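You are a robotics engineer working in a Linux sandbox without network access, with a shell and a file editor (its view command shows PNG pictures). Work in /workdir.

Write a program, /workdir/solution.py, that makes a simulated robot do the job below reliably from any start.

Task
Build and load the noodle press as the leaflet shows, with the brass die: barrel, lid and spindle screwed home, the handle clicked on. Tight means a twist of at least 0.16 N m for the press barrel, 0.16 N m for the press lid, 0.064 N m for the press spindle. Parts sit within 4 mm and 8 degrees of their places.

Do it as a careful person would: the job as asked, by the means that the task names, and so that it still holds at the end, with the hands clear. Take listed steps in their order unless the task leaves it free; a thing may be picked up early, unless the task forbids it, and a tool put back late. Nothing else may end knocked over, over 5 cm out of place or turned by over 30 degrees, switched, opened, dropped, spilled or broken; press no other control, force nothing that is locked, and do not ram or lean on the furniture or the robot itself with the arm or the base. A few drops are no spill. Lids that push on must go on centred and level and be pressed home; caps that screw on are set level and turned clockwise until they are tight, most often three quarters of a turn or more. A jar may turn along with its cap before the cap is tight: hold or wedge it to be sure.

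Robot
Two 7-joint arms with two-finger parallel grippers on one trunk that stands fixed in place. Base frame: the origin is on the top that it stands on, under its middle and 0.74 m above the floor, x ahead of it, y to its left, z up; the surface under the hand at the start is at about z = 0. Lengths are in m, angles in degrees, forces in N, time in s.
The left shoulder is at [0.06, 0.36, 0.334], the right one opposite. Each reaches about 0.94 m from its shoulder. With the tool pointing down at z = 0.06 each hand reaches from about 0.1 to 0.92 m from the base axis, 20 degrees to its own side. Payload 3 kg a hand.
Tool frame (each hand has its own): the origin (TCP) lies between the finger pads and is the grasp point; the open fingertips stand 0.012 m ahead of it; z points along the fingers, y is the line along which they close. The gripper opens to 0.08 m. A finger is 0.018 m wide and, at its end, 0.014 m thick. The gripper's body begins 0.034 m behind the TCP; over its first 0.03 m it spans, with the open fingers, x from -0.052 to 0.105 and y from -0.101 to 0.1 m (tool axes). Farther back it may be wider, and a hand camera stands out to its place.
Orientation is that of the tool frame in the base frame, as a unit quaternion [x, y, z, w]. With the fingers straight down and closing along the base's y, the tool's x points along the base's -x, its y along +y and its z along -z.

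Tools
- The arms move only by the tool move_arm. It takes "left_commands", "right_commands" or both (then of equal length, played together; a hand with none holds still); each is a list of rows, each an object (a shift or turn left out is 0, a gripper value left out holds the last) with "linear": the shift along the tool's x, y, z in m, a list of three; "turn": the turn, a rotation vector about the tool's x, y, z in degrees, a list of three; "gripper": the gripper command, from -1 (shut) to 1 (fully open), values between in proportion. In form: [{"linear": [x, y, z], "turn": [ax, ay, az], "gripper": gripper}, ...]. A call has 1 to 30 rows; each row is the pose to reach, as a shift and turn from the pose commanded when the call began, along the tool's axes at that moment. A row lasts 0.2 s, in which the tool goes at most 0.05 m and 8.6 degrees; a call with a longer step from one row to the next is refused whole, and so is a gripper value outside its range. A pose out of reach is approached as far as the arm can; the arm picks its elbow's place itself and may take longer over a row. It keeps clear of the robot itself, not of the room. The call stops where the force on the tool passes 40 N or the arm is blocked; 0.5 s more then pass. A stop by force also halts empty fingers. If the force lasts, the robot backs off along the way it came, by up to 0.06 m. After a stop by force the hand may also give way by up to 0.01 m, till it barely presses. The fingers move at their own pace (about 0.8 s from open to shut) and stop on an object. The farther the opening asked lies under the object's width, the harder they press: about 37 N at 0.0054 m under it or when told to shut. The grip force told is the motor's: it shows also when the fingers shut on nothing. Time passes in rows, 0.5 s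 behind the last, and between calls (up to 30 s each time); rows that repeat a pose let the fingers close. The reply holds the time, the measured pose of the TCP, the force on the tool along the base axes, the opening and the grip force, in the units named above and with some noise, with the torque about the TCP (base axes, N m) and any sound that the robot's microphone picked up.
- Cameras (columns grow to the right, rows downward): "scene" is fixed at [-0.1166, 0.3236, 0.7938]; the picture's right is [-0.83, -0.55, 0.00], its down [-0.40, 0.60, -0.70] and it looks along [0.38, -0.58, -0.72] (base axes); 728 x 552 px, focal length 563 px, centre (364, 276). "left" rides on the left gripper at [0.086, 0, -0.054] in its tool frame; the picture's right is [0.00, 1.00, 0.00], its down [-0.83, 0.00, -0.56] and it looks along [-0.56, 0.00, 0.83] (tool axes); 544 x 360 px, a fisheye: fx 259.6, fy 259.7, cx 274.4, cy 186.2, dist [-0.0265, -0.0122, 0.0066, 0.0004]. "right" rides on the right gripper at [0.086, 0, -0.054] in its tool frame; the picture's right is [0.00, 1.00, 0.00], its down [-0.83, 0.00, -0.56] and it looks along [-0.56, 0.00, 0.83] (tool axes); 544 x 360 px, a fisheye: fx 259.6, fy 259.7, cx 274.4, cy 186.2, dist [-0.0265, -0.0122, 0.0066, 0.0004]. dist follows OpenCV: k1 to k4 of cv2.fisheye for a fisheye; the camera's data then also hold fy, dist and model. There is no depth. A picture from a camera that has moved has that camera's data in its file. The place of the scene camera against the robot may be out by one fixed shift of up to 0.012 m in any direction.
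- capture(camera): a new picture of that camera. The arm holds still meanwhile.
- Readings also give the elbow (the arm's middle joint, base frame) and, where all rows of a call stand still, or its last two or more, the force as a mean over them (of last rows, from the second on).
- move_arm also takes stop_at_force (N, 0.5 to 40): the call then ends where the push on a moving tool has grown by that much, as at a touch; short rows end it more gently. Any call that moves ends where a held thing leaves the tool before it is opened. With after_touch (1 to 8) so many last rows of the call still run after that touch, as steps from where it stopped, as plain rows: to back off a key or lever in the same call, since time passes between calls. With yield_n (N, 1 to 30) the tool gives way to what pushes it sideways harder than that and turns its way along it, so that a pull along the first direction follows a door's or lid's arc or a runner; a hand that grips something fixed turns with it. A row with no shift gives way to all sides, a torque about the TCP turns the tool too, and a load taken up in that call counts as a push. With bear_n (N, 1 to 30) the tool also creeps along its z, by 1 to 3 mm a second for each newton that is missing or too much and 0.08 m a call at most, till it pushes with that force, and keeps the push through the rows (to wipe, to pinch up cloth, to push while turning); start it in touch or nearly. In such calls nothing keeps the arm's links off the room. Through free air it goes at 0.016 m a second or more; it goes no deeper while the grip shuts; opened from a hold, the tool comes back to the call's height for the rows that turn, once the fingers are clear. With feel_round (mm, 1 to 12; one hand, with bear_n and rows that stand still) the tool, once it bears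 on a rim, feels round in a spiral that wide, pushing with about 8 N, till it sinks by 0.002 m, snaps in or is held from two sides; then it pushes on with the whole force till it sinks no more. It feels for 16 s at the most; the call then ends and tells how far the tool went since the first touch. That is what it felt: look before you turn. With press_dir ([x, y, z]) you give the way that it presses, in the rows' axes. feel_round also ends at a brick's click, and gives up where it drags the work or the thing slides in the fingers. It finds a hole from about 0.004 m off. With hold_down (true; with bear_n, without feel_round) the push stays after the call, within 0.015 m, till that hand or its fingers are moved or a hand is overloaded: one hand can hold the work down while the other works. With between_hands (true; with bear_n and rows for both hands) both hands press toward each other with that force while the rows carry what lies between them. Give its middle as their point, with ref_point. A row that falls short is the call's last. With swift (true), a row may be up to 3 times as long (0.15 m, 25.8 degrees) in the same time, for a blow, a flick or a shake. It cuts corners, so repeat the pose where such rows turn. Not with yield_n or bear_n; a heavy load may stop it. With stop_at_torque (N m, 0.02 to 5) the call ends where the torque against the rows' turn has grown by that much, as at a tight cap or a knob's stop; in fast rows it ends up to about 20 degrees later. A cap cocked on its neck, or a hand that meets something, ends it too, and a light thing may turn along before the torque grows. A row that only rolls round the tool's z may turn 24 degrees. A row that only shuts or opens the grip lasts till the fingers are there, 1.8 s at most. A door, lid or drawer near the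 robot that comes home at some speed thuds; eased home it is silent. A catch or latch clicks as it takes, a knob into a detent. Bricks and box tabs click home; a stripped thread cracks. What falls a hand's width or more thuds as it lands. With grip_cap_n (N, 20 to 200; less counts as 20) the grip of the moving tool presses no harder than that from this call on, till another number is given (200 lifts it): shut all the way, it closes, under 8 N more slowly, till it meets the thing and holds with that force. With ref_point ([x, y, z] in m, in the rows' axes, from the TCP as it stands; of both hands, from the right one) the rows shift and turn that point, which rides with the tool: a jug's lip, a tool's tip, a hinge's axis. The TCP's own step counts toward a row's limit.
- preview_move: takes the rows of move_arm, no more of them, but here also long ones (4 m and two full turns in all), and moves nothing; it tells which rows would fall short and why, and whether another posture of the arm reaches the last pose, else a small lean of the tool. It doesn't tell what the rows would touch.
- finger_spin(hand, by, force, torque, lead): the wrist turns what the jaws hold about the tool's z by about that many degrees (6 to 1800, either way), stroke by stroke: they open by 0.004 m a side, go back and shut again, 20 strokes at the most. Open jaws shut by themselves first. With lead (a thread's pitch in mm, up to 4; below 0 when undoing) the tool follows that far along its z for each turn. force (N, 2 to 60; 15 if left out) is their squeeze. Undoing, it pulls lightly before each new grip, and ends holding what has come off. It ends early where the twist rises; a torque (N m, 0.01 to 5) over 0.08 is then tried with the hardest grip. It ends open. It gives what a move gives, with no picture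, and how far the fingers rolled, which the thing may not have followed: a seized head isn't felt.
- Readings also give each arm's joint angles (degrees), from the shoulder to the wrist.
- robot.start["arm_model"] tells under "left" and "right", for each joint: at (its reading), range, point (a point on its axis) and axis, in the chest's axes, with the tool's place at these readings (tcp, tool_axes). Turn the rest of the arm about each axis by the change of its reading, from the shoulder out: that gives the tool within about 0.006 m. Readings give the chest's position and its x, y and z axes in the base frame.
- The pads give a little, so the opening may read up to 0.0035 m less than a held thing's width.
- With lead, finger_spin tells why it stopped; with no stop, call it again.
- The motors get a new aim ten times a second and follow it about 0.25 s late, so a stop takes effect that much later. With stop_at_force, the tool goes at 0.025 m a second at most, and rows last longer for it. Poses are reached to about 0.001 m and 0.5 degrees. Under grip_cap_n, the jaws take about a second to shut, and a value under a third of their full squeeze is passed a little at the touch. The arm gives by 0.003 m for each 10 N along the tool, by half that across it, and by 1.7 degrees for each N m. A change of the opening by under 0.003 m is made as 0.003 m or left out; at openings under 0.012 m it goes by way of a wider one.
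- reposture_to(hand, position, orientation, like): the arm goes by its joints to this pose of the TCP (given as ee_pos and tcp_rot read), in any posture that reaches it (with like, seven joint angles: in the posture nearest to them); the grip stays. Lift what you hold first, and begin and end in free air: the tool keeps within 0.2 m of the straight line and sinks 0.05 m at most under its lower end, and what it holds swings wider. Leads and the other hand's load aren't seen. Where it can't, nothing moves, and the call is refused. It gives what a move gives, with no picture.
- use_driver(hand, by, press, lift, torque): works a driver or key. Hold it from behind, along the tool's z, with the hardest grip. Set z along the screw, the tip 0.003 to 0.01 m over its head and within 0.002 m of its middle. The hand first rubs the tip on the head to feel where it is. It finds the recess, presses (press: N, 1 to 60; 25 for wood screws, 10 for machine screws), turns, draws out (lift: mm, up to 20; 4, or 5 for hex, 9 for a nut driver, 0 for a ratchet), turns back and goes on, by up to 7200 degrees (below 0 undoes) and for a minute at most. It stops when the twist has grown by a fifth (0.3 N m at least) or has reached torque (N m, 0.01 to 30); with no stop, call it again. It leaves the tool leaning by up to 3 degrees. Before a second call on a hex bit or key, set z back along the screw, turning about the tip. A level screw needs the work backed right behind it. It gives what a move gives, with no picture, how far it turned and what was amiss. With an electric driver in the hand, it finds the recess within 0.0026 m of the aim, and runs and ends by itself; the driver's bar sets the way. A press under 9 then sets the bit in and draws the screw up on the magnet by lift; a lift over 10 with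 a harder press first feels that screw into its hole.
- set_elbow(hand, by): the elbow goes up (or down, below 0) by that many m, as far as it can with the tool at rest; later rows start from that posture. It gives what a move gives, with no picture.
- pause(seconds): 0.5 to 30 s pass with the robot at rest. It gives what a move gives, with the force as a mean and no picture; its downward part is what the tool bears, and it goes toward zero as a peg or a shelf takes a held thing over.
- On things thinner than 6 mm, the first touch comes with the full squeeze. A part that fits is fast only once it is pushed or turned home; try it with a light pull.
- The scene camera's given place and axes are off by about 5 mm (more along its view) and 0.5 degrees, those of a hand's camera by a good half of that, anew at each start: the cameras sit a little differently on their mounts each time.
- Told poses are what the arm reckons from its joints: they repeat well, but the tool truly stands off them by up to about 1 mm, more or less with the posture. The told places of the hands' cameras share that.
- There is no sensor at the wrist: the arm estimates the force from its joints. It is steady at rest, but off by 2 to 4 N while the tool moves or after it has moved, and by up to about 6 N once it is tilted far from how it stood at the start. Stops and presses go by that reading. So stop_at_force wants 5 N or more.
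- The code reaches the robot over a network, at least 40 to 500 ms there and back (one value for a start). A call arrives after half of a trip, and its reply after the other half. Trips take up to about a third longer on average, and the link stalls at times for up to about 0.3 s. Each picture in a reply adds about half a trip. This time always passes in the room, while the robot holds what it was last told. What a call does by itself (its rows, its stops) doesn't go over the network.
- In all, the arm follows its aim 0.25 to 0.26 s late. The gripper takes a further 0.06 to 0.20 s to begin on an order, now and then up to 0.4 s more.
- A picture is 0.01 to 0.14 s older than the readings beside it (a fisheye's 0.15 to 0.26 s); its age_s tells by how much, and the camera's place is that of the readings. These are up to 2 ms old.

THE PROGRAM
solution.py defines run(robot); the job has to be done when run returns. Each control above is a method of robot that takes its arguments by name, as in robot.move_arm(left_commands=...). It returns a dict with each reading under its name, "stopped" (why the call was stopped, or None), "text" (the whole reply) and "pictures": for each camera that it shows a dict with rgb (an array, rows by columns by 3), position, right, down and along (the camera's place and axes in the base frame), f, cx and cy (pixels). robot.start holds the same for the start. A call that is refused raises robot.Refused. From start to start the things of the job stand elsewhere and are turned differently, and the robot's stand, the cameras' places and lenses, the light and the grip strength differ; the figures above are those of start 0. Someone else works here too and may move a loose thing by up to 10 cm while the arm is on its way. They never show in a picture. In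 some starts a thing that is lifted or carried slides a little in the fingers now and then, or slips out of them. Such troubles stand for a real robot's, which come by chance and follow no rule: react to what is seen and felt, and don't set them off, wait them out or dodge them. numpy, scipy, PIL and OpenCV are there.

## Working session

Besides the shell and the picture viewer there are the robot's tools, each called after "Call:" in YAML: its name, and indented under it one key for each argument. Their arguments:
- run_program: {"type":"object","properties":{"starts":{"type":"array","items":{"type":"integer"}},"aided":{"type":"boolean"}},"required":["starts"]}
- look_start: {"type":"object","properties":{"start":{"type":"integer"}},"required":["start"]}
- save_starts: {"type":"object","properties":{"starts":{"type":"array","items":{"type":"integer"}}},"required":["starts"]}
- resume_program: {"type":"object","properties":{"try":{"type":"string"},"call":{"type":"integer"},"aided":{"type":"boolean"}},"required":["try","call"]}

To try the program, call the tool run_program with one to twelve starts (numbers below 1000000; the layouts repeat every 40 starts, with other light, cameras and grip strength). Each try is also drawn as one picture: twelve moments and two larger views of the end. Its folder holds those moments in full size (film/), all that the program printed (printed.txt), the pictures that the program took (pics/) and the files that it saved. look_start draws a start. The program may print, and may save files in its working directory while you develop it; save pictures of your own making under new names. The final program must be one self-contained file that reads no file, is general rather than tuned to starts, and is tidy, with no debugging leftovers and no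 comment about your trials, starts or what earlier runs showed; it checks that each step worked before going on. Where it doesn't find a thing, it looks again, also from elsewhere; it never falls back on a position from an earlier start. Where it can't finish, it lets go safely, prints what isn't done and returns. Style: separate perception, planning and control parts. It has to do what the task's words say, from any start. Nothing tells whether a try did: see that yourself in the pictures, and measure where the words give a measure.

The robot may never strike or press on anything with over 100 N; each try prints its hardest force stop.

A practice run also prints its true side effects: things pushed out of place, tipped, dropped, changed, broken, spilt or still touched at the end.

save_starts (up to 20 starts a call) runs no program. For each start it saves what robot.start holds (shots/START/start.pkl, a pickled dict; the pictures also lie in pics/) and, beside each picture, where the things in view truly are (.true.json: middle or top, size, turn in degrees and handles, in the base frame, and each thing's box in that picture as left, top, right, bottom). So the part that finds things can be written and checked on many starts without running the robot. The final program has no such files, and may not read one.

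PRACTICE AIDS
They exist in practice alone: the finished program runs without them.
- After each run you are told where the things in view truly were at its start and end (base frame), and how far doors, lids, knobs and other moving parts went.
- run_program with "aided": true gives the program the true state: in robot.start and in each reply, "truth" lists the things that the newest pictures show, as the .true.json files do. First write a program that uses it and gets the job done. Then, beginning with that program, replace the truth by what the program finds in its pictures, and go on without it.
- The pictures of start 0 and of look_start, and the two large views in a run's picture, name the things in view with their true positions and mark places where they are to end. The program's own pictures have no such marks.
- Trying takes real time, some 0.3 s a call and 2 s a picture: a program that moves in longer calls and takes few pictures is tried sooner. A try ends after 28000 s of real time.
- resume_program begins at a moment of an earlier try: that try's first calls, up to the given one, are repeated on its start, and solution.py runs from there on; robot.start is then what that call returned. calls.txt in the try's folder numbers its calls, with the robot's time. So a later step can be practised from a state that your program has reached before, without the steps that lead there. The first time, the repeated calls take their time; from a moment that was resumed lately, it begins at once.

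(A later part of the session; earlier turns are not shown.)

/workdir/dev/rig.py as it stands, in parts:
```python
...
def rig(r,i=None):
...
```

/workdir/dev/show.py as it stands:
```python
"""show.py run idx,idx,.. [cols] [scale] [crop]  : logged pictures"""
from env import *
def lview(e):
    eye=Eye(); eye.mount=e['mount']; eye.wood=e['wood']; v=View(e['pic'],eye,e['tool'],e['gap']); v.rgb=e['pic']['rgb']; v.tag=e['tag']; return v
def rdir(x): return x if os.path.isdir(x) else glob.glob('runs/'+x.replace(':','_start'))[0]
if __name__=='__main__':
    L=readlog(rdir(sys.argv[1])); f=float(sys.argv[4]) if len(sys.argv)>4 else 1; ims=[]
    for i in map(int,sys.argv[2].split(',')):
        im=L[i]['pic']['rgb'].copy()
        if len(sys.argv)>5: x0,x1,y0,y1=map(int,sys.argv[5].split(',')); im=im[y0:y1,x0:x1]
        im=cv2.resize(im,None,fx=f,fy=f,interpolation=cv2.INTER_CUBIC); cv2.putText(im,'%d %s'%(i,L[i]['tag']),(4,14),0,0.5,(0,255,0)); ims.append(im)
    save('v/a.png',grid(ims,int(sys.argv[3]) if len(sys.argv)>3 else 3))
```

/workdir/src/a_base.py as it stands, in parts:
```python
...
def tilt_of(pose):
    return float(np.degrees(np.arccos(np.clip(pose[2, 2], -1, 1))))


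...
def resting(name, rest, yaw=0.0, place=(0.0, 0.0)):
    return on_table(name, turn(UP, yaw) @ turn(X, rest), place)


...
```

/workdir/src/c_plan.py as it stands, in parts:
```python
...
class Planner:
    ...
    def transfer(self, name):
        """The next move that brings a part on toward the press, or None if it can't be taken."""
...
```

View /workdir/v/a.png

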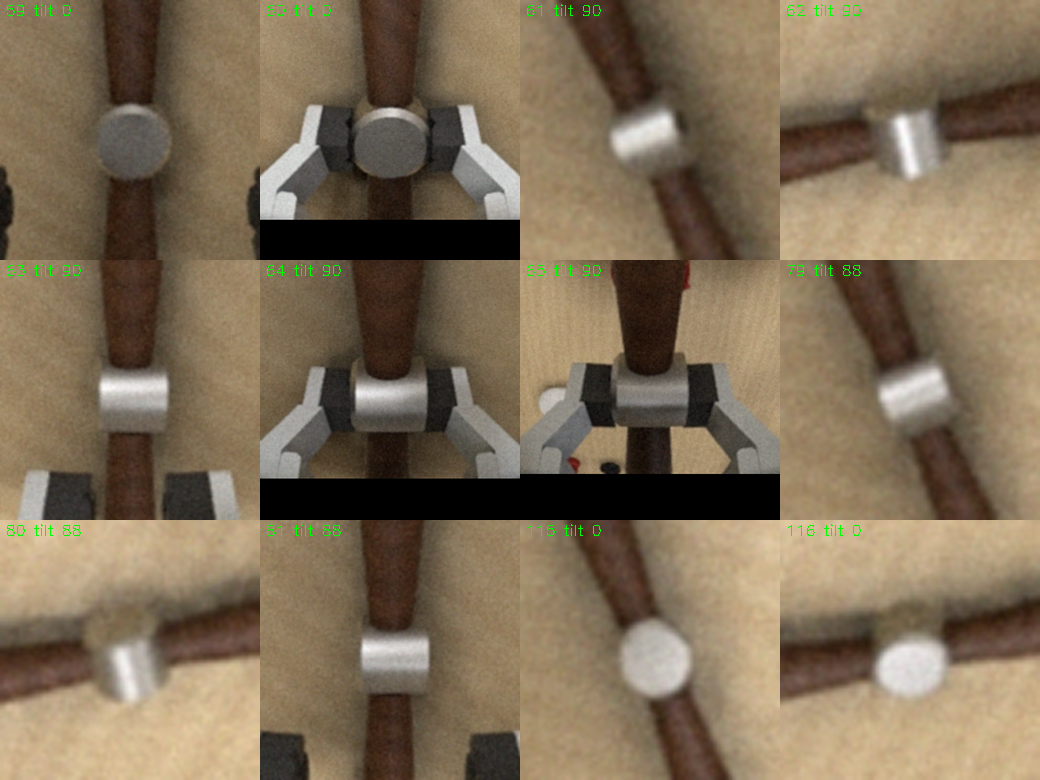

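```bash
cd /workdir && cat src/c_plan.py
```

```text
# =============================================================================================
# Planning
# =============================================================================================

class Kinematics:
    """One arm's forward and inverse kinematics, for stacks of poses, from the robot's model."""

    def __init__(self, start, name):
        model, chest = start["arm_model"][name], np.array(start["chest position"])
        self.side = 1 if name == "left" else -1
        self.at, self.limits = np.array(model["at"]), np.array(model["range"])
        self.points = np.array(model["point"]) + chest
        self.axes = unit(np.array(model["axis"]))
        self.tool = frame(np.array(model["tcp"]) + chest,
                          Rotation.from_matrix(np.array(model["tool_axes"]).T).as_matrix())
        self.shoulder = self.points[0]
        across = self.shoulder * (1, -1, 1)
        self.other_shoulder = Cone(tuple(across - 0.148 * Y), tuple(across + 0.148 * Y), 0.08, 0.08)

    def chain(self, joints):
        """The tool's poses, and a point on and the direction of every joint's axis."""
        pose = np.tile(np.eye(4), (len(joints), 1, 1))
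        points, axes = [], []
        for angle, point, axis in zip((joints - self.at).T, self.points, self.axes):
            points.append(pose[:, :3, :3] @ point + pose[:, :3, 3])
            axes.append(pose[:, :3, :3] @ axis)
            step = np.tile(np.eye(4), (len(joints), 1, 1))
            step[:, :3, :3] = turn(angle[:, None] * axis, 1.0)
            step[:, :3, 3] = point - step[:, :3, :3] @ point
            pose = pose @ step
        return pose @ self.tool, np.stack(points, 1), np.stack(axes, 1)

    def tools(self, joints):
        return self.chain(np.asarray(joints))[0]

    def solve(self, targets):
        """Joint angles with the elbow up, and how far (degrees) they keep from their limits.

        The margin is below zero where a target is out of reach.
        """
        bearing = heading(targets[:, :3, 3] - self.shoulder)
        yaw = heading(np.cross(targets[:, :3, 1], UP))
        joints = np.tile([0.0, 10.0, 0.0, 125.0, 0.0, 45.0, 0.0], (len(targets), 1))
        joints[:, 0] = -self.side * bearing
        middle = self.limits[6].mean()
        joints[:, 6] = middle + wrap(self.side * (yaw - bearing) - middle)
        for _ in range(22):
            tool, points, axes = self.chain(joints)
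            twist = targets[:, :3, :3] @ np.swapaxes(tool[:, :3, :3], 1, 2)
            error = np.hstack([targets[:, :3, 3] - tool[:, :3, 3],
                               0.2 * Rotation.from_matrix(twist).as_rotvec()])
            levers = np.cross(axes, tool[:, None, :3, 3] - points)
            jacobian = np.concatenate([levers, 0.2 * axes], axis=2)
            drift = np.zeros_like(joints)
            drift[:, 2] = -0.5 * np.radians(joints[:, 2])
            gram = np.swapaxes(jacobian, 1, 2) @ jacobian + 1e-5 * np.eye(6)
            wanted = error - np.einsum("nji,nj->ni", jacobian, drift)
            step = drift + (jacobian @ np.linalg.solve(gram, wanted[..., None]))[..., 0]
            joints = np.clip(joints + np.clip(np.degrees(step), -20, 20), *self.limits.T)
        margin = np.minimum(joints - self.limits[:, 0], self.limits[:, 1] - joints)
        margin[:, 3] = np.minimum(3 * margin[:, 3], joints[:, 3] - 40)
        return joints, np.where(np.linalg.norm(error, axis=1) < 1e-3, margin.min(axis=1), -1.0)

    def posture(self, target):
        return self.solve(target[None])[0][0]

    def links(self, joints):
        """Points along the upper arm, the forearm and the wrist."""
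        tool, points, _ = self.chain(joints)
        wrist = tool[:, :3, 3] - 0.207 * tool[:, :3, 2]
        shoulder, elbow, forearm_end = points[:, 0], points[:, 3], points[:, 5]
        along = [shoulder + t * (elbow - shoulder) for t in (0, 0.33, 0.67, 1)]
        along += [elbow + t * (forearm_end - elbow) for t in (0.25, 0.5, 0.75, 1)]
        return np.stack(along + [wrist], 1)

    def forearm(self, joints, sags):
        """Points along the forearm and in the bulge at the left of its end, with the elbow let down
        to either side by these angles."""
        tool, points, axes = self.chain(joints)
        shoulder, elbow, wrist, along = points[:, 0], points[:, 3], points[:, 5], tool[:, :3, 2]
        found = []
        for sag in sags:
            span, axis = (np.einsum("nij,nj->ni", turn(unit(wrist - shoulder), sag), each)
                          for each in (elbow - wrist, self.side * axes[:, 4]))
            aside = unit(np.cross(along, axis))
            end = tool[:, :3, 3] - 0.207 * along + 0.088 * np.cross(aside, along)
            found += [end + t * span for t in np.linspace(0, 1, 6)]
            found += [end + t * span + 0.06 * aside for t in (0, 0.2)]
        return np.stack(found, 1)

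    def passing_room(self, joints):
        """How wide of the other arm's shoulder the wrist passes on its way up from these postures."""
        wrist = self.links(joints)[:, -2:]
        wrist[..., 2] = self.shoulder[2]
        return self.other_shoulder.clearance(wrist).min(axis=1)


HAND_BODY = np.vstack([
    box_points((-0.018, 0.018), np.linspace(-0.1, 0.1, 15), (-0.034,)),
    box_points((-0.009, 0, 0.009), (-0.014, 0, 0.014), (-0.034,)),
    box_points((-0.023, 0.023), np.linspace(-0.102, 0.102, 9), (-0.06, -0.11)),
    box_points((0.0,), (-0.102, 0.102), (-0.034, -0.06, -0.085, -0.14)),
    box_points((-0.053, -0.035), (-0.018, 0, 0.018), (-0.043, -0.063, -0.083)),
    box_points((0.075,), (-0.017, 0, 0.017), (-0.058, -0.08)),
    box_points((0.094,), (-0.017, 0, 0.017), (-0.047, -0.083)),
    box_points((0.109,), (-0.017, 0, 0.017), (-0.068,)),
    box_points((0.04, 0.058), (-0.008, 0.008), (-0.075,)),
    drum(0.046, -0.19, -0.11).surface(rings=3, around=10),
])
LINK_RADIUS = 0.065
CAMERA_PLACE, CAMERA_SIGHT = np.array([0.086, 0, -0.054]), np.array([-0.56, 0, 0.83])


def finger_points(opening):
    """Points on the outside of both fingers, in the tool's frame."""
    finger = np.vstack([box_points((-0.009, 0, 0.009), (0.0, 0.014), (FINGERTIP, 0.0)),
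                        box_points((-0.011, 0.011), (0.021, 0.027), (-0.014, -0.024))])
    finger[:, 1] += opening / 2
    return np.vstack([finger, finger * (1, -1, 1)])


def hand_points(opening):
    return np.vstack([HAND_BODY, finger_points(opening)])


class Scene:
    """What is known of the table: the robot's own feet, the things of the job, and clutter."""

    WALL = 0.775   # how far ahead the table ends

    def __init__(self, shoulders):
        self.fixed = [drum(0.052, 0, 0.045), Cone((0.012, 0, 0.04), (-0.15, 0, 0.9), 0.036, 0.036),
                      Cone((-0.1, 0, 0.095), (0.072, 0, 0.095), 0.034, 0.034)]
        for x, y, _ in shoulders:
            self.fixed += [drum(0.107, 0, 0.16, at=(x, y)), drum(0.08, 0.16, 0.42, at=(x, y))]
        self.things = {}
        self.press = ["stand"]
        self.clutter = None

    def without(self, name):
        scene = copy(self)
        scene.things = {other: pose for other, pose in self.things.items() if other != name}
        return scene

    def on_axis(self, height, yaw=0.0):
        """An upright pose on the press's axis."""
        return frame((*self.things["stand"][:2, 3], height), turn(UP, yaw))

    def mount(self, name, pose):
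        """Note that a part now sits on the press, as high and turned as in `pose`."""
        height = PARTS[name].home if name == "dough" else pose[2, 3]
        self.things[name] = self.on_axis(height, heading(pose[:3, 0]))
        self.press.append(name)

    def cones(self, names):
        return [cone for name in names if name in self.things
                for cone in cones_of(name, self.things[name])]

    def clearance(self, points, without=()):
        """For each group of points, the room to the nearest obstacle other than the table."""
        cones = self.fixed + self.cones(name for name in self.things if name not in without)
        if self.clutter is None:
            unknown = points[..., 2] - Clutter.TALLEST
        else:
            unknown = self.clutter.clearance(points)
        unknown = np.minimum(unknown, self.WALL - points[..., 0])
        return np.minimum(clearance_from(cones, points), unknown.min(axis=-1))


@dataclass(frozen=True)
class Part:
    """How a part is held and where it goes.  The last heights are those of its underside."""
    width: float        # between the fingers
    bare: float         # the length of its lower end that the fingers leave free
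    middles: tuple      # where along its axis it may be taken when it lies on its side
    wobble: float       # the tilt from which it still settles upright on the table
    rim: float          # where it would catch on the rim of what takes it
    seat: float         # where the hand lets go of it
    home: float         # where it ends
    push: float         # the force with which it is set in
    pitch: float = 0.0  # of its thread, in millimetres
    torque: float = 0.0

    @property
    def thread(self):
        """The turn that takes it from its seat home."""
        return 360 * 1000 * (self.seat - self.home) / self.pitch


PARTS = {
    "die": Part(0.044, 0.006, (0.007,), 35, 0.072, 0.067, 0.067, 10),
    "barrel": Part(0.051, 0.063, (0.074, 0.058, 0.042), 8, 0.081, 0.068, 0.062, 7, 3, 0.4),
    "dough": Part(0.040, 0.046, (0.042, 0.030), 4, 0.154, 0.110, 0.081, 6),
    "piston": Part(0.044, 0.011, (0.013,), 25, 0.154, 0.144, 0.141, 10),
    "lid": Part(0.058, 0.008, (0.015,), 25, 0.154, 0.149, 0.143, 7, 3, 0.4),
    "spindle": Part(0.020, 0.068, (0.079,), 0, 0.180, 0.179, 0.167, 6, 4, 0.2),
    "handle": Part(0.026, 0.004, (), 42, 0.267, 0.254, 0.253, 14),
}
HANDLE_YAW = 90.0
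STARTING_TURN = 150
STUB_SLIDE = 0.027   # how much lower the spindle hangs by its stub than by its hexagon


@dataclass
class Grasp:
    arm: object
    name: str
    tool: np.ndarray
    in_hand: np.ndarray
    opening: float
    cost: float
    view: View = None   # of the part in the fingers, before it was lifted
    dangles: bool = False   # whether the spindle has slid down until the fingers caught its stub

    @property
    def style(self):
        """What all grasps share that hold a part in the same way but for a turn about its axis."""
        axis, place = self.in_hand[:3, 2], self.in_hand[:3, 3]
        return (self.arm.name, self.name, *np.rint(20 * axis), *np.rint(500 * place))


@dataclass
class Transfer:
    """One grasp and where it takes the part: onto the press, or to another pose on the table."""
    grasp: Grasp
    goal: np.ndarray
    rest: np.ndarray = None   # how it then comes to lie, if on the table


@dataclass
class Shove:
    """A shift of a part along the table, with the fingertips behind it or on its top."""
    arm: object
    tool: np.ndarray
    shift: np.ndarray
    on_top: bool


class Planner:
    """Chooses arms, grasps, viewpoints and routes that keep clear of everything in the scene."""

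    LEAST_ROOM = 0.003
    LEAST_MARGIN = 4.0
    HOVER = 0.06
    SHOVE_OPENING = 0.018
    HEIGHTS = np.arange(0.03, 0.43, 0.01)
    OPEN = np.array([0.42, 0.2])   # a place where the left arm has room all round

    def __init__(self, scene, arms):
        self.scene, self.arms = scene, arms
        self.failures = []   # poses at which taking or shoving a part has not worked
        self.barred = {arm: [] for arm in arms}   # tool poses that an arm has found no way to

    def doubt(self, pose):
        return sum(2 * alike(pose, failure, 0.012, 20) for failure in self.failures)

    @staticmethod
    def burden(arm):
        """The points of the hand and of what it holds, and the name of that."""
        points, grasp = hand_points(arm.gap), arm.grasp
        if grasp is None:
            return points, ()
        return np.vstack([points, apply(grasp.in_hand, surface_of(grasp.name))]), (grasp.name,)

    def room(self, arm, tools, joints, points, without=()):
        """At each pose: the room around these points of the hand and around the arm, and the
        height of the lowest of them."""
        points, links = apply(tools, points), arm.kinematics.links(joints)[:, 5:]
        hand, rest = (np.minimum(self.scene.clearance(each, without),
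                                 clearance_from([arm.kinematics.other_shoulder], each))
                      for each in (points, links))
        return (np.min([hand, rest - LINK_RADIUS + 0.02, self.elbow_room(arm, joints, (0,))], axis=0),
                np.minimum(points[..., 2].min(axis=1), links[..., 2].min(axis=1) - LINK_RADIUS))

    def elbow_room(self, arm, joints, sags=(-55, -30, 0, 30, 55)):
        """The room between the forearm and the press, wherever the arm may put its elbow."""
        forearm = arm.kinematics.forearm(joints, sags)
        return clearance_from(self.scene.cones(self.scene.press), forearm) - LINK_RADIUS - 0.01

    def rate(self, arm, tools, points, without=(), hover=HOVER):
        """The cost of working at each pose and of coming down to it; infinite where unfit."""
        costs = np.full(len(tools), np.inf)
        placed = apply(tools, points)
        fit = np.flatnonzero((placed[..., 2].min(axis=1) > 0.0015)
                             & (self.scene.clearance(placed, without) > self.LEAST_ROOM))
        if len(fit):
            stages = np.concatenate([tools[fit], shifted(tools[fit], hover * UP)])
            joints, margin = arm.kinematics.solve(stages)
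            room, lowest = self.room(arm, stages, joints, points, without)
            margin, room, lowest = (values.reshape(2, -1).min(axis=0)
                                    for values in (margin, room, lowest))
            lean = np.arccos(np.clip(-tools[fit, 2, 2], -1, 1))
            elbow, wrist = joints[:len(fit), [3, 6]].T
            cost = (0.012 / np.clip(room, 1e-4, 0.03) + 12 / np.clip(margin, 0.01, 30)
                    + np.abs(wrist + 45) / 500 + np.maximum(elbow - 145, 0) / 50 + lean * (1 + lean))
            cost += np.clip(3 - arm.kinematics.passing_room(joints[:len(fit)]) / 0.03, 0, 1.5)
            cost += np.clip(1 - self.elbow_room(arm, joints[:len(fit)]) / 0.03, 0, 1.5)
            good = (room > self.LEAST_ROOM) & (margin > self.LEAST_MARGIN) & (lowest > 0.0015)
            costs[fit[good]] = cost[good]
        for pose in self.barred[arm]:
            costs += 3 * ((np.linalg.norm(tools[:, :3, 3] - pose[:3, 3], axis=1) < 0.08)
                          & (np.sum(tools[:, :3, :3] * pose[:3, :3], axis=(1, 2)) > 2.8))
        return costs

    def viewpoint(self, arm, target, reach, yaw, lean=0.0, spread=180):
        """The fit pose nearest to this yaw and lean whose camera sees `target` from `reach` away."""
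        choices = np.array([(swing, tip) for swing in range(-spread, spread + 1, 15)
                            for tip in (0, -15, 15, -30, 30)])
        tools = np.array([frame(target, hand_axes(yaw + swing, lean + tip))
                          @ frame(-CAMERA_PLACE - reach * CAMERA_SIGHT) for swing, tip in choices])
< truncated lines 312-333 >
...name].height / 2)
            poses += [frame(apply(pose, along * UP), hand_axes(heading(pose[:3, 0]) + yaw, lean))
                      for yaw in yaws]
        return poses

    def grasps(self, name, pose, step=15, spares=(0.018, 0.010)):
        """The fit grasps on a part at `pose`: the best of each style, the best first."""
        found = []
        for spare in spares:
            opening = min(PARTS[name].width + spare, 0.08)
            tools = np.array(self.grasp_poses(name, pose, step))
            lowest = apply(tools, finger_points(opening))[..., 2].min(axis=1)
            tools[:, 2, 3] += np.maximum(0.0025 - lowest, 0)
            tools = tools[clearance_from(cones_of(name, pose), apply(tools, HAND_BODY)) > 0.001]
            doubts = [self.doubt(tool) for tool in tools]
            for arm in self.arms:
                costs = self.rate(arm, tools, hand_points(opening), (name,)) + 0.012 / spare + doubts
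                found += [Grasp(arm, name, tool, np.linalg.inv(tool) @ pose, opening, cost)
                          for tool, cost in zip(tools, costs) if np.isfinite(cost)]
        styles = {}
        for grasp in sorted(found, key=lambda grasp: grasp.cost):
            styles.setdefault(grasp.style, grasp)
        return list(styles.values())

    def seat(self, grasp):
        """The best pose on the press for a part that is held this way, and its cost."""
        name, part, yaws = grasp.name, PARTS[grasp.name], np.arange(0, 360, 15)
        poses = np.array([self.scene.on_axis(part.seat, yaw) for yaw in yaws])
        tools = poses @ np.linalg.inv(grasp.in_hand)
        costs = self.rate(grasp.arm, tools, hand_points(part.width + 0.012), [*self.scene.press, name],
                          hover=part.rim - part.seat + 0.03)
        press = self.scene.cones(self.scene.press)
        costs[clearance_from(press, apply(tools, finger_points(part.width))) < 0.0002] = np.inf
        costs[clearance_from(press, apply(tools, HAND_BODY)) < 0.005] = np.inf
        if name == "spindle":
            costs = np.max([np.roll(costs, ahead) for ahead in range(STARTING_TURN // 15 + 2)], 0)
        if name == "handle":
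            costs += np.abs(wrap(yaws - HANDLE_YAW, 180)) / 30
        return poses[np.argmin(costs)], costs.min()

    def from_above(self, name, arms):
        """An arm and an upright tool pose for it that takes a part where it sits on the press."""
        pose = self.scene.things[name]
        height = max(pose[2, 3], PARTS[name].rim - 0.04) + PARTS[name].bare + FINGERTIP
        yaws = heading(pose[:3, 0]) + np.arange(0, 360, 180 if name == "handle" else 15)
        choices = []
        for rank, arm in enumerate(arms):
            tools = np.array([frame(self.scene.on_axis(height)[:3, 3], hand_axes(yaw)) for yaw in yaws])
            costs = self.rate(arm, tools, hand_points(0.08), self.scene.press, hover=0.05)
            costs += 0.5 * rank + np.array([angle_between(tool, arm.aim) for tool in tools]) / 1000
            choices.append((costs.min(), rank, arm, tools[np.argmin(costs)]))
        cost, _, arm, tool = min(choices)
        if not np.isfinite(cost):
            raise Trouble(f"neither hand gets at the {name} on the press")
        return arm, tool

    def straight_to_press(self, grasps):
        """The best transfer with one of these grasps that ends on the press, or None."""
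        best, least = None, np.inf
        for grasp in grasps:
            if grasp.cost + 0.8 < least:
                goal, cost = self.seat(grasp)
                if grasp.cost + cost < least:
                    best, least = Transfer(grasp, goal), grasp.cost + cost
        return best

    def spots(self, name, near, count=8):
        """Places on the bare table with much room around them, the best first."""
        places = box_points(np.arange(0.16, 0.56, 0.02), np.arange(-0.5, 0.51, 0.02), (0.008,))
        places = places[self.scene.clutter.bare(places)]
        room = self.scene.clearance(places[:, None], (name,))
        merit = np.where(room > 0.045, np.minimum(room, 0.13), -np.inf)
        merit -= 0.04 * np.linalg.norm(places - near, axis=1)
        chosen = []
        while len(chosen) < count and np.isfinite(merit.max()):
            chosen.append(places[np.argmax(merit)])
            merit[np.linalg.norm(places - chosen[-1], axis=1) < 0.09] = -np.inf
        return chosen

    def attitudes(self, grasp):
        """Ways to tip the held part and let go, each as: how many quarter turns from upright it
        then rests, its axes when let go, its axes at rest, and a cost."""
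        name, pose = grasp.name, grasp.tool @ grasp.in_hand
        pivot = pose[:3, 0] if name == "handle" else grasp.tool[:3, 1]
        now = np.degrees(np.arctan2(np.cross(UP, pose[:3, 2]) @ pivot, pose[2, 2]))
        for rest in KINDS[name].rests:
            wobble = PARTS[name].wobble if rest == 0 or name == "handle" else 6
            for angle in {wrap(rest), wrap(-rest)}:
                swing = wrap(angle - now)
                if abs(swing) < 100 and rest < abs(now) + 20:
                    for short in np.unique(np.linspace(0, wobble * (abs(swing) > 45), 4)):
                        yield (round(rest / 90), turn(pivot, swing - np.sign(swing) * short)
                               @ pose[:3, :3], turn(pivot, swing) @ pose[:3, :3], short / 15)

    def lay_downs(self, grasp, spots):
        """Fit ways to set the held part on these spots, each as: its quarter turns from upright,
        a cost, its pose when let go, and its pose at rest."""
        name, yaws, ways = grasp.name, range(0, 360, 30), []
        points = np.vstack([hand_points(grasp.opening), apply(grasp.in_hand, surface_of(name))])
        for quarters, held, settled, penalty in self.attitudes(grasp):
            poses = np.array([on_table(name, turn(UP, yaw) @ held, spot)
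                              for spot in spots for yaw in yaws])
            tools = poses @ np.linalg.inv(grasp.in_hand)
            drop = max(0.003 - apply(tools[0], hand_points(grasp.opening))[:, 2].min(), 0)
            if drop > 0.0006 * PARTS[name].wobble:
                continue
            costs = self.rate(grasp.arm, shifted(tools, (drop + 0.002) * UP), points, (name,))
            for index, row in enumerate(costs.reshape(len(spots), -1)):
                pose = shifted(poses[index * len(yaws) + np.argmin(row)], drop * UP)
                rest = on_table(name, pose[:3, :3] @ held.T @ settled, spots[index])
                ways.append((quarters, row.min() + penalty + 100 * drop + 0.1 * index, pose, rest))
        return sorted((way for way in ways if np.isfinite(way[1])), key=lambda way: way[:2])

    def way_down(self, grasp):
        """Where to lay a long part that can't be stood up again, foot first, to take it anew."""
        name, arm = grasp.name, grasp.arm
        slanted = [hand_axes(yaw, lean) @ grasp.in_hand[:3, :3]
                   for yaw in range(0, 360, 30) for lean in range(-60, 61, 15)]
        poses = np.array([on_table(name, axes, spot) for spot in self.spots(name, arm.aim[:3, 3])
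                          for axes in slanted if 0 < axes[2, 2] < 0.6]).reshape(-1, 4, 4)
        tools = shifted(poses @ np.linalg.inv(grasp.in_hand), 0.002 * UP)
        costs = self.rate(arm, tools, *self.burden(arm)) if len(tools) else []
        ways = [Transfer(grasp, poses[index], resting(
                    name, KINDS[name].rests[0], heading(poses[index, :3, 2]) + 90,
                    middle_of(name, poses[index])))
                for index in np.argsort(costs)[:16] if np.isfinite(costs[index])]
        if not ways:
            raise Trouble(f"there is no place to lay the {name} down")
        return next((way for way in ways if self.straight_to_press(
            self.grasps(name, way.rest, spares=(0.018,)))), ways[0])

    def sweeps(self, name, shifts, without=()):
        """Which of these shifts a part can make from where it is without running into anything."""
        skin = apply(self.scene.things[name], surface_of(name))
        stages = np.linspace(0 * shifts, shifts, 9)[:, :, None]
        room = self.scene.clearance(skin + stages, (name, *without))
        return np.all(room > np.minimum(room[0] - 0.003, 0.002), axis=0)

    def transfer(self, name):
        """The next move that brings a part on toward the press, or None if it can't be taken."""
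        pose = self.scene.things[name]
        if pose[2, 3] < 0.05 and not self.sweeps(name, 0.1 * UP[None], ("block", "saucer"))[0]:
            return None
        spots = self.spots(name, pose[:3, 3])
        for options in ({}, {"step": 5, "spares": (0.007,)}):
            grasps = self.grasps(name, pose, **options)
            direct = self.straight_to_press(grasps)
            if direct:
                return direct
            ways = [(quarters, grasp.cost + cost, Transfer(grasp, goal, rest))
                    for grasp in grasps[:16]
                    for quarters, cost, goal, rest in self.lay_downs(grasp, spots)[:6]]
            for quarters, _, transfer in sorted(ways, key=lambda way: way[:2])[:12]:
                if 0 < quarters < round(tilt_of(pose) / 90) or self.straight_to_press(
                        self.grasps(name, transfer.rest, spares=(0.018,))):
                    return transfer
        return None

    def shoves(self, name, shift):
        """Yields each arm's best way to give a part this shift, with its cost."""
        pose, way = self.scene.things[name], unit(shift)
        skin, points = apply(pose, surface_of(name)), hand_points(self.SHOVE_OPENING)
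        top = np.append(middle_of(name, pose)[:2], skin[:, 2].max())
        swings, leans = box_points(range(0, 360, 30), (0, 20, -20, 35, -35, 50, -50), (0,))[:, :2].T
        above = np.array([frame(top, hand_axes(heading(way) + swing, lean)) @ frame(-FINGERTIP * UP)
                          for swing, lean in zip(swings, leans)])
        fingers = apply(above, finger_points(self.SHOVE_OPENING))
        above[:, 2, 3] += top[2] - fingers[..., 2].min(axis=1)
        backward = (skin @ way).min() - (fingers @ way).max(axis=1) - 0.006
        behind = shifted(above, np.outer(backward, way) - 0.6 * top[2] * UP)
        askew = 0.7 * (swings % 180 > 0) + 0.8 * (swings % 90 > 0)
        in_the_way = clearance_from(cones_of(name, pose), apply(behind, points)) < 0.003
        rolls = 45 < tilt_of(pose) < 135 and abs(way @ pose[:3, 2]) < 0.95
        tools = np.concatenate([behind, above])
        doubts = np.concatenate([np.where(in_the_way, np.inf, askew), askew + (9 if rolls else 2)])
        for arm in self.arms:
            costs = doubts + sum(self.rate(arm, shifted(tools, share * shift), points, (name,))
                                 for share in (0, 0.5, 1)) / 1.5
            best = np.argmin(costs)
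            yield costs[best], Shove(arm, tools[best], shift, best >= len(behind))

    def shove(self, name):
        """How to get a hemmed-in part into the open, in a way that has not been tried here."""
        pose = self.scene.things[name]
        lengthwise = heading(pose[:3, 2 if tilt_of(pose) > 45 else 0])
        shifts = np.array([reach * level(lengthwise + swing)
                           for swing in range(0, 360, 30) for reach in (0.035, 0.065, 0.1)])
        shifts = shifts[self.sweeps(name, shifts)]
        attempts = [frame(pose[:3, 3], turn(UP, heading(shift))) for shift in shifts]
        outlooks = []
        for shift, attempt in zip(shifts, attempts):
            after = shifted(pose, shift)
            room = self.scene.clearance(apply(after, surface_of(name)), (name,))
            grasps = self.grasps(name, after, spares=(0.018,))
            outlooks.append((grasps[0].cost if grasps else 10) - 30 * min(room, 0.05)
                            + 2 * self.doubt(attempt))
        best, least = None, np.inf
        for index in np.argsort(outlooks):
            if outlooks[index] + 2 < least:
                for cost, shove in self.shoves(name, shifts[index]):
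                    if outlooks[index] + cost < least:
                        best, least = (shove, attempts[index]), outlooks[index] + cost
        if best is None:
            raise Trouble(f"the {name} can't be taken where it lies")
        self.failures.append(best[1])
        return best[0]

    def ascent(self, arm, pose, slants):
        """The postures on a straight way up from a pose, at each of HEIGHTS or as high as the arm
        gets.  The way slants out toward the open, by the first of `slants` that gets it up."""
        rises = np.maximum(self.HEIGHTS - pose[2, 3], 0)[:, None]
        outward = unit(np.append(self.OPEN * (1, arm.side) - pose[:2, 3], 0))
        best, highest = None, -np.inf
        for slant in slants:
            tools = shifted(np.tile(pose, (len(rises), 1, 1)), rises * (UP + slant * outward))
            joints, margin = arm.kinematics.solve(tools)
            room, _ = self.room(arm, tools, joints, *self.burden(arm))
            free = np.cumprod((margin > 1) & (room > min(room[0] - 0.001, self.LEAST_ROOM))).sum()
            if free and tools[free - 1, 2, 3] > highest + 0.03:
                best, highest = joints[np.minimum(np.arange(len(joints)), free - 1)], tools[free - 1, 2, 3]
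            if highest > 0.24:
                break
        return best

    def route(self, arm, goal, slants):
        """Up, across and down to `goal`, as low as is safe: the postures that begin and end the
        way across, or None if there is no free way."""
        firsts, lasts = self.ascent(arm, arm.aim, slants), self.ascent(arm, goal, slants)
        if lasts is None:
            return None
        if firsts is None or np.abs(firsts[0] - arm.joints)[[4, 6]].max() > 150:
            firsts = [arm.joints] * len(lasts)
        best, most = None, -np.inf
        for first, last in zip(firsts[::3], lasts[::3]):
            joints = np.linspace(first, last, 24)
            room = np.min([*self.room(arm, arm.kinematics.tools(joints), joints, *self.burden(arm)),
                           self.elbow_room(arm, joints)], axis=0)
            wanted = min(0.03, room[0] - 0.002, room[-1] - 0.002)
            score = min(room.min() - wanted, 0) + min(room.min() - 0.02, 0)
            if score > most + 1e-4 and room.min() > min(room[0] - 0.001, self.LEAST_ROOM):
                best, most = (first, last), score
            if score == 0:
                break
        return best

    def staging(self, arm, pose):
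        """A pose high up in the open, if possible near this one and turned like it."""
        places = np.linspace((*pose[:2, 3], 0.4), (*self.OPEN * (1, arm.side), 0.4), 5)
        tools = np.array([frame(place, axes) for axes in (pose[:3, :3], hand_axes(0)) for place in places])
        costs = self.rate(arm, tools, *self.burden(arm), hover=0.0)
        return tools[np.argmin(costs + np.arange(len(tools)) / 5)]
```

```bash
cd /workdir && sed -n 308,338p src/c_plan.py; cat dev/rig.py; python3 - <<'EOF'
import sys; sys.path.insert(0,'dev')
from show import *
from rig import rig
import time
sc,pl=rig('056:48',63)
for rest in (90,180):
  for place,yaw in (((.237,-.628),32),((.237,-.628),212),((.4,.1),0),((.4,.1),90),((.4,.1),180),((.4,.1),270),((.25,-.33),130)):
    sc.things['handle']=resting('handle',rest,yaw,np.array(place)); t0=time.time()
    t=pl.transfer('handle')
    print(rest,place,yaw,'NONE' if t is None else ('%s lean %.0f'%(t.grasp.arm.name,180-tilt_of(t.grasp.tool)),'press' if t.rest is None else 'let go at %.0f rests %.0f'%(tilt_of(t.goal),tilt_of(t.rest)),np.round(t.grasp.in_hand[:3,:],2).tolist()),'%.1f'%(time.time()-t0))
EOF
```

```text
        choices = np.array([(swing, tip) for swing in range(-spread, spread + 1, 15)
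                            for tip in (0, -15, 15, -30, 30)])
        tools = np.array([frame(target, hand_axes(yaw + swing, lean + tip))
                          @ frame(-CAMERA_PLACE - reach * CAMERA_SIGHT) for swing, tip in choices])
        costs = self.rate(arm, tools, hand_points(arm.gap), hover=0.01)
        costs += np.abs(choices) @ (1 / 60, 1 / 12)
        return tools[np.argmin(costs)] if np.isfinite(costs.min()) else None

    def grasp_poses(self, name, pose, step):
        """Tool poses that take a part, at every `step` degrees of the hand's yaw and lean."""
        part, axis = PARTS[name], pose[:3, 2]
        leans = np.arange(-60, 61, step)
        if name == "handle" and axis[2] < 0.7:
            return [frame(apply(pose, (along, 0, 0.0125)),
                          turn(pose[:3, 0], roll) @ hand_axes(heading(pose[:3, 0]) + flip, lean))
                    for along in (0.03, -0.03) for flip in (0, 180) for roll in (0, 10, -10)
                    for lean in (0, 20, -20)]
        if abs(axis[2]) < 0.7:
            return [frame(apply(pose, along * UP) + lift * UP, hand_axes(heading(axis) + flip, lean))
                    for along in part.middles for flip in (0, 180) for lean in leans
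                    for lift in {0, 0.008 * propped(name, pose)}]
        yaws = {"handle": (0, 180), "spindle": range(0, 360, 60)}.get(name, np.arange(0, 360, step))
        poses = []
        for lean in leans[np.abs(leans) <= 45]:
            dip = apply(frame(axes=hand_axes(0, lean)), finger_points(0))[:, 2].min()
            along = part.bare - dip if axis[2] > 0 else min(0.014, KINDS[name].height / 2)
            poses += [frame(apply(pose, along * UP), hand_axes(heading(pose[:3, 0]) + yaw, lean))
                      for yaw in yaws]
        return poses

    def grasps(self, name, pose, step=15, spares=(0.018, 0.010)):
"""rig(run): scene + planner rebuilt from a logged run (survey views for the clutter, things from log entry i)"""
from env import *
class FA:
    def __init__(s,st,n):
        s.name=n; s.kinematics=Kinematics(st,n); s.side=s.kinematics.side; s.gap=.08; s.parked=False; s.grasp=None
        s.aim=frame((0.42,0.44*s.side,0.36),hand_axes(0)); s.joints=s.kinematics.solve(s.aim[None])[0][0]
def rig(r,i=None):
    r='runs/'+r.replace(':','_start'); k=int(r.split('start')[1]); cache='/tmp/rig_%s.pkl'%r.split('/')[1]
    st=pickle.load(open('shots/%d/start.pkl'%(k%20),'rb')); arms=[FA(st,n) for n in('left','right')]; sc=Scene([a.kinematics.shoulder for a in arms])
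    if not os.path.exists(cache):
        L=readlog(r); n=next(j for j,e in enumerate(L) if not e['tag'].startswith('sweep')); vs=[]
        for e in L[:n]:
            eye=Eye(); eye.wood=[x for x in L[n:] if x['arm']==e['arm']][0]['wood']; vs.append(View(e['pic'],eye,e['tool'],e['gap']))
        sc.things=dict(L[n]['things']); cl=Clutter(Chart(vs),sc.fixed+sc.cones(KINDS))
        cl.chart=cl.known=None; pickle.dump((cl.__dict__,[(e['tag'],e['things'],e['mounted']) for e in L]),open(cache,'wb'))
    d,S=pickle.load(open(cache,'rb')); sc.clutter=Clutter.__new__(Clutter); sc.clutter.__dict__=d
    if i is None: i=next(j for j,e in enumerate(S) if e[0].startswith('confirm'))
    sc.things={k:v.copy() for k,v in S[i][1].items()}; sc.press=list(S[i][2])
    return sc,Planner(sc,arms)
def plot(sc,c,half=.22,n=440,extra=(),mark=None):
    a=(np.arange(n)/n*2-1)*half; P=np.stack([c[0]-a[:,None]+0*a,c[1]-a[None]+0*a[:,None],0*a[:,None]+0*a],-1)
    h=ndimage.map_coordinates(sc.clutter.heights,np.moveaxis(((P-sc.clutter.corner)/Clutter.CELL)[...,:2],-1,0),order=0)
    im=np.zeros((n,n,3),np.uint8)+30; im[h>0]=np.c_[np.clip(90+h[h>0]*1500,0,255),0*h[h>0]+60,0*h[h>0]+60]
    f=lambda p:np.rint(np.stack([(c[1]-p[...,1])/half+1,(c[0]-p[...,0])/half+1],-1)*n/2).astype(np.int32)
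    for name,cones in [('',sc.fixed)]+[(k,sc.cones([k])) for k in sc.things]:
        for cone in cones: cv2.polylines(im,[cv2.convexHull(f(cone.surface(2,24)))],True,(255,255,0) if name==mark else (200,200,200),1)
    for pts in extra:
        for p in f(pts): cv2.circle(im,tuple(p.tolist()),1,(0,255,0),-1)
    return im
90 (0.237, -0.628) 32 ('right lean 10', 'press', [[1.0, -0.0, 0.0, 0.03], [-0.0, -0.17, 0.98, -0.01], [-0.0, -0.98, -0.17, 0.01]]) 1.2
90 (0.237, -0.628) 212 ('right lean 22', 'press', [[0.94, 0.34, 0.06, 0.02], [0.0, -0.17, 0.98, -0.01], [0.34, -0.93, -0.16, 0.02]]) 1.2
90 (0.4, 0.1) 0 ('left lean 10', 'press', [[-1.0, 0.0, 0.0, -0.03], [0.0, 0.17, -0.98, 0.01], [0.0, -0.98, -0.17, 0.01]]) 1.3
90 (0.4, 0.1) 90 ('left lean 22', 'press', [[0.94, -0.34, -0.06, 0.03], [-0.0, -0.17, 0.98, -0.01], [-0.34, -0.93, -0.16, 0.0]]) 1.0
90 (0.4, 0.1) 180 ('right lean 10', 'press', [[1.0, -0.0, 0.0, -0.03], [-0.0, -0.17, 0.98, -0.01], [0.0, -0.98, -0.17, 0.01]]) 1.4
90 (0.4, 0.1) 270 ('left lean 10', 'press', [[-1.0, -0.0, 0.0, 0.03], [0.0, 0.17, -0.98, 0.01], [0.0, -0.98, -0.17, 0.01]]) 1.0
90 (0.25, -0.33) 130 NONE 0.2
180 (0.237, -0.628) 32 ('right lean 10', 'let go at 132 rests 90', [[1.0, 0.0, 0.0, 0.03], [-0.0, 0.98, 0.17, -0.0], [-0.0, -0.17, 0.98, -0.0]]) 6.9
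180 (0.237, -0.628) 212 ('right lean 10', 'let go at 132 rests 90', [[-1.0, 0.0, -0.0, 0.03], [-0.0, -0.98, 0.17, -0.0], [-0.0, 0.17, 0.98, -0.0]]) 6.6
180 (0.4, 0.1) 0 ('right lean 10', 'let go at 132 rests 90', [[-1.0, 0.0, 0.0, -0.03], [0.0, -0.98, 0.17, -0.0], [0.0, 0.17, 0.98, -0.0]]) 7.4
180 (0.4, 0.1) 90 ('left lean 10', 'let go at 132 rests 90', [[1.0, -0.0, 0.0, 0.03], [0.0, 0.98, -0.17, 0.0], [0.0, 0.17, 0.98, -0.0]]) 7.3
180 (0.4, 0.1) 180 ('right lean 10', 'let go at 132 rests 90', [[1.0, 0.0, 0.0, -0.03], [-0.0, 0.98, 0.17, -0.0], [0.0, -0.17, 0.98, -0.0]]) 7.4
180 (0.4, 0.1) 270 ('left lean 10', 'let go at 132 rests 90', [[-1.0, 0.0, 0.0, 0.03], [0.0, -0.98, -0.17, 0.0], [0.0, -0.17, 0.98, -0.0]]) 7.3
180 (0.25, -0.33) 130 NONE 0.2
```

```bash
cd /workdir && cat src/d_control.py
```

```text
# =============================================================================================
# Control
# =============================================================================================

class Link:
    """The robot, with its latest readings."""

    def __init__(self, robot):
        self.robot = robot
        self.readings = dict(robot.start)

    def call(self, tool, **arguments):
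        try:
            reply = getattr(self.robot, tool)(**arguments)
        except self.robot.Refused as refusal:
            raise Trouble(f"{tool} was refused: {refusal}") from None
        if "left_ee_pos" in reply:
            self.readings = reply
        return reply


def eased(steps):
    """Fractions of a way that takes `steps` full steps, with shorter ones at both ends."""
    count = int(np.ceil(steps)) + 2
    speeds = np.minimum(1.0, (np.minimum(np.arange(count), np.arange(count)[::-1]) + 1) / 3)
    return np.cumsum(speeds) / speeds.sum()


def straight_path(start, goal, step=0.04, turn_step=7.5):
    swing = Rotation.from_matrix(start[:3, :3].T @ goal[:3, :3]).as_rotvec(degrees=True)
    steps = max(distance(start, goal) / step, np.linalg.norm(swing) / turn_step)
    return [frame((1 - t) * start[:3, 3] + t * goal[:3, 3], start[:3, :3] @ turn(swing, t))
            for t in eased(steps)]


class Arm:
    """One arm with its hand and camera.  Keeps track of the pose that it was last told to hold."""

    ROWS_PER_CALL = 30
    PARKED = np.array([0.0, -30.0, -90.0, 110.0, -30.0, 70.0, -45.0])

    def __init__(self, link, name):
        self.link, self.name = link, name
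        self.kinematics = Kinematics(link.robot.start, name)
        self.side = self.kinematics.side
        self.eye = Eye()
        self.grasp = None
        self.aim = self.pose
        self.parked = False

    def reading(self, key):
        return self.link.readings[f"{self.name}_{key}"]

    @property
    def pose(self):
        return frame(self.reading("ee_pos"), Rotation.from_quat(self.reading("tcp_rot")).as_matrix())

    @property
    def joints(self):
        return np.array(self.reading("joint angles"))

    @property
    def gap(self):
        return self.reading("finger_gap")

    def holds(self):
        """Whether the fingers press on something; a light squeeze may not show in every reading."""
        for _ in range(3):
            if self.gap > 0.008 and self.reading("finger_force") > 0.5:
                return True
            self.link.call("pause", seconds=0.5)
        return False

    def check_hold(self):
        grasp = self.grasp
        if grasp and not self.holds():
            raise Trouble(f"the {grasp.name} slipped out of the fingers")
        if grasp and grasp.name == "spindle" and self.gap < 0.015 and not grasp.dangles:
            grasp.dangles, grasp.in_hand = True, grasp.in_hand @ frame(-STUB_SLIDE * UP)
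            raise Trouble("the spindle has slid down between the fingers")

    def rows(self, poses):
        steps = np.linalg.inv(self.aim) @ np.asarray(poses)
        turns = Rotation.from_matrix(steps[:, :3, :3]).as_rotvec(degrees=True)
        for before, rotation in zip(turns, turns[1:]):
            if np.linalg.norm(rotation - before) > 180:   # carry on past half a turn
                rotation -= 360 * unit(rotation)
        return [{"linear": step[:3, 3].tolist(), "turn": rotation.tolist()}
                for step, rotation in zip(steps, turns)]

    def send(self, rows, **options):
        return self.link.call("move_arm", **{f"{self.name}_commands": rows}, **options)

    def reaches(self, poses):
        """Whether the robot itself expects to get along these poses."""
        picks = np.unique(np.linspace(0, len(poses) - 1, self.ROWS_PER_CALL).round().astype(int))
        rows = self.rows(np.asarray(poses)[picks])
        return "fall short" not in self.link.call(
            "preview_move", **{f"{self.name}_commands": rows})["text"]

    def follow(self, poses, **options):
        """Go along the poses, one a row.  Returns why the arm stopped early, or None."""
        while len(poses):
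            batch, poses = poses[:self.ROWS_PER_CALL], poses[self.ROWS_PER_CALL:]
            reply = self.send(self.rows(batch), **options)
            stopped, self.aim = reply["stopped"], np.array(batch[-1])
            if "out of reach" in reply["text"] and not alike(self.aim, self.pose, 0.003, 2):
                stopped = stopped or "the arm fell short"
            if stopped:
                self.aim = self.pose
            self.check_hold()
            if stopped and "left the tool" in stopped:
                nearest = np.argmin([distance(pose, self.aim) + angle_between(pose, self.aim) / 200
                                     for pose in batch])
                poses = [*batch[nearest:], *poses]
            elif stopped:
                return stopped
        return None

    def glide(self, poses):
        """Go along the poses through free air, and come to rest."""
        stopped = self.follow([*poses, *poses[-1:]])
        if stopped:
            raise Trouble(f"the {self.name} arm did not get through: {stopped}")

    def move(self, goal, step=0.04):
        self.glide(straight_path(self.aim, goal, step))

    def move_exactly(self, goal):
        for _ in range(3):
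            self.move(goal, 0.02)
            if alike(goal, self.pose, 0.0007, 0.7):
                return
            self.aim = self.pose

    def rise(self, height):
        self.move(shifted(self.aim, height * UP), 0.02)

    def back_off(self, height):
        """Rise by up to this height.  Returns whether the arm got there."""
        return not self.follow(straight_path(self.aim, shifted(self.aim, height * UP), 0.02))

    def feel(self, height, force, step=0.001):
        """Go up or down to this height, unless the force grows first.  Returns whether it did."""
        start, way = self.aim, height - self.aim[2, 3]
        shares = np.linspace(0, 1, int(abs(way) / step) + 2)[1:]
        stopped = self.follow([shifted(start, share * way * UP) for share in (*shares, 1)],
                              stop_at_force=force)
        if stopped and "row's line" in stopped:
            self.aim = shifted(start, (self.pose[2, 3] - start[2, 3]) * UP)
        return bool(stopped)

    def descend(self, goal):
        """Come straight down to a pose from just above, with the fingers open."""
        self.move_exactly(shifted(goal, 0.045 * UP))
        if self.feel(goal[2, 3], 12, step=0.005):
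            raise Trouble(f"the {self.name} hand met something on its way down")
        self.move_exactly(goal)

    def reposture(self, joints):
        goal = self.kinematics.tools([joints])[0]
        self.link.call("reposture_to", hand=self.name, position=goal[:3, 3].tolist(),
                       orientation=Rotation.from_matrix(goal[:3, :3]).as_quat().tolist(),
                       like=joints.tolist())
        self.aim = self.pose
        self.check_hold()

    def raise_elbow(self):
        self.link.call("set_elbow", hand=self.name, by=0.2)
        self.aim = self.pose

    def swing(self, first, last):
        """The tool's poses as the arm swings from one posture to another, gently at both ends."""
        tools = self.kinematics.tools(np.linspace(first, last, 12))
        steps = 11 * max(max(distance(a, b) / 0.045, angle_between(a, b) / 7.5)
                         for a, b in zip(tools, tools[1:]))
        return self.kinematics.tools(first + np.append(0, eased(steps))[:, None] * (last - first))

    def open_to(self, opening):
        self.grasp = None
        self.send([{"gripper": float(np.clip(opening / 0.04 - 1, -1, 1))}])

    def grip(self, width):
        self.open_to(0.0)
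        return self.holds() and abs(self.gap - width) < 0.0045

    def grip_softly(self, width, squeeze):
        """Take hold of something that dents, asking for no more than this squeeze.

        Jaws that touch a thing close a little farther than asked, which is hold enough.  So they
        are asked for ever so slightly less each time, until that happens.
        """
        for opening in np.arange(width - 0.001, width - squeeze, -0.00025):
            self.open_to(width + 0.006)
            self.open_to(opening)
            if 0.0007 < opening - self.gap < 0.0028 and self.gap < width - 0.002:
                self.open_to(self.gap)
                if self.holds():
                    return True
        self.open_to(width + 0.006)
        return False

    def orbit(self, point, degrees, force):
        """Turn clockwise about the vertical through a point, pushing down all the while."""
        down = -self.aim[2, :3]
        rows = [{"turn": (angle * down).tolist()} for angle in np.linspace(0, degrees, 30)[1:]]
        self.send(rows, ref_point=apply(np.linalg.inv(self.aim), point).tolist(),
                  bear_n=force, press_dir=down.tolist())
        self.aim = self.pose
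        self.check_hold()

    def feel_round(self, force):
        """Push down, and feel round in a spiral for the place where the tool sinks."""
        self.send([{}], bear_n=force, feel_round=4, press_dir=(-self.aim[2, :3]).tolist())
        self.aim = self.pose
        self.check_hold()

    def wipe(self, shift, force):
        """Shift the tool sideways, pushing down all the while."""
        rows = self.rows([shifted(self.aim, share * shift) for share in eased(20)])
        self.send(rows, bear_n=force, press_dir=(-self.aim[2, :3]).tolist())
        self.aim = self.pose

    def spin(self, degrees, pitch, torque):
        """Screw what is between the fingers, and raise the elbow, which sags with every stroke.
        Returns whether it went tight."""
        self.grasp = None
        reply = self.link.call("finger_spin", hand=self.name, by=round(degrees), force=20,
                               lead=pitch, torque=torque)
        self.raise_elbow()
        return "torque asked for" in (reply["stopped"] or "")

    def view(self):
        picture = self.link.call("capture", camera=self.name)["pictures"][self.name]
        return View(picture, self.eye, self.pose, self.gap)


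class Mover:
    """Takes one hand at a time along planned routes, with the other arm folded out of the way."""

    SAFE_HEIGHT = 0.34
    SLANTS = (0.0, 0.6, 1.5)

    def __init__(self, planner, arms):
        self.planner, self.arms = planner, arms

    @property
    def ready_first(self):
        """The arms, the one that is already out first."""
        return sorted(self.arms, key=lambda arm: arm.parked)

    @staticmethod
    def home(arm):
        return frame((0.42, 0.44 * arm.side, 0.36), hand_axes(0))

    def travel(self, arm, goal):
        for other in self.arms:
            if other is not arm:
                self.park(other)
        if arm.parked:
            arm.reposture(arm.kinematics.posture(self.home(arm)))
            arm.parked = False
        self.drive(arm, goal)

    def drive(self, arm, goal):
        """Go to a pose; where there is no direct way, by a change of posture high in the open."""
        if self.cross(arm, goal):
            return
        if not self.cross(arm, self.planner.staging(arm, arm.aim)):
            self.climb(arm)
        arm.reposture(arm.kinematics.posture(self.planner.staging(arm, goal)))
        if not self.cross(arm, goal):
            self.planner.barred[arm].append(goal)
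            raise Trouble(f"there is no free way for the {arm.name} arm")

    def ways(self, arm, goal):
        """Yields free ways to a pose, the most direct first, each in two legs: across, and down."""
        if alike(arm.aim, goal, 0.015, 10):
            yield [], straight_path(arm.aim, goal)
        for first in range(len(self.SLANTS)):
            postures = self.planner.route(arm, goal, self.SLANTS[first:])
            if postures is not None:
                swing = arm.swing(*postures)
                yield [*straight_path(arm.aim, swing[0]), *swing[1:]], straight_path(swing[-1], goal)

    def cross(self, arm, goal):
        """Go to a pose if there is a free way that the arm can follow.  Returns whether there is."""
        for across, down in self.ways(arm, goal):
            if arm.reaches(across + down):
                if self.planner.elbow_room(arm, arm.kinematics.posture(goal)[None]) < 0.04:
                    arm.glide(across)
                    arm.raise_elbow()
                    arm.glide(down)
                else:
                    arm.glide(across + down)
                return True
        return False

    def climb(self, arm):
        """Feel a way up from a tight spot: straight, along the fingers, or slanting toward home."""
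        for way in [UP, UP, -arm.aim[:3, 2], unit((self.home(arm) - arm.aim)[:3, 3])] * 2:
            if arm.aim[2, 3] < self.SAFE_HEIGHT:
                arm.follow(straight_path(arm.aim, shifted(arm.aim, 0.1 * way), 0.02), stop_at_force=15)
        if arm.aim[2, 3] < self.SAFE_HEIGHT - 0.1:
            raise Trouble(f"the {arm.name} arm does not get clear")

    def park(self, arm):
        if not arm.parked:
            self.drive(arm, self.home(arm))
            arm.reposture(arm.PARKED)
            arm.parked = True
```

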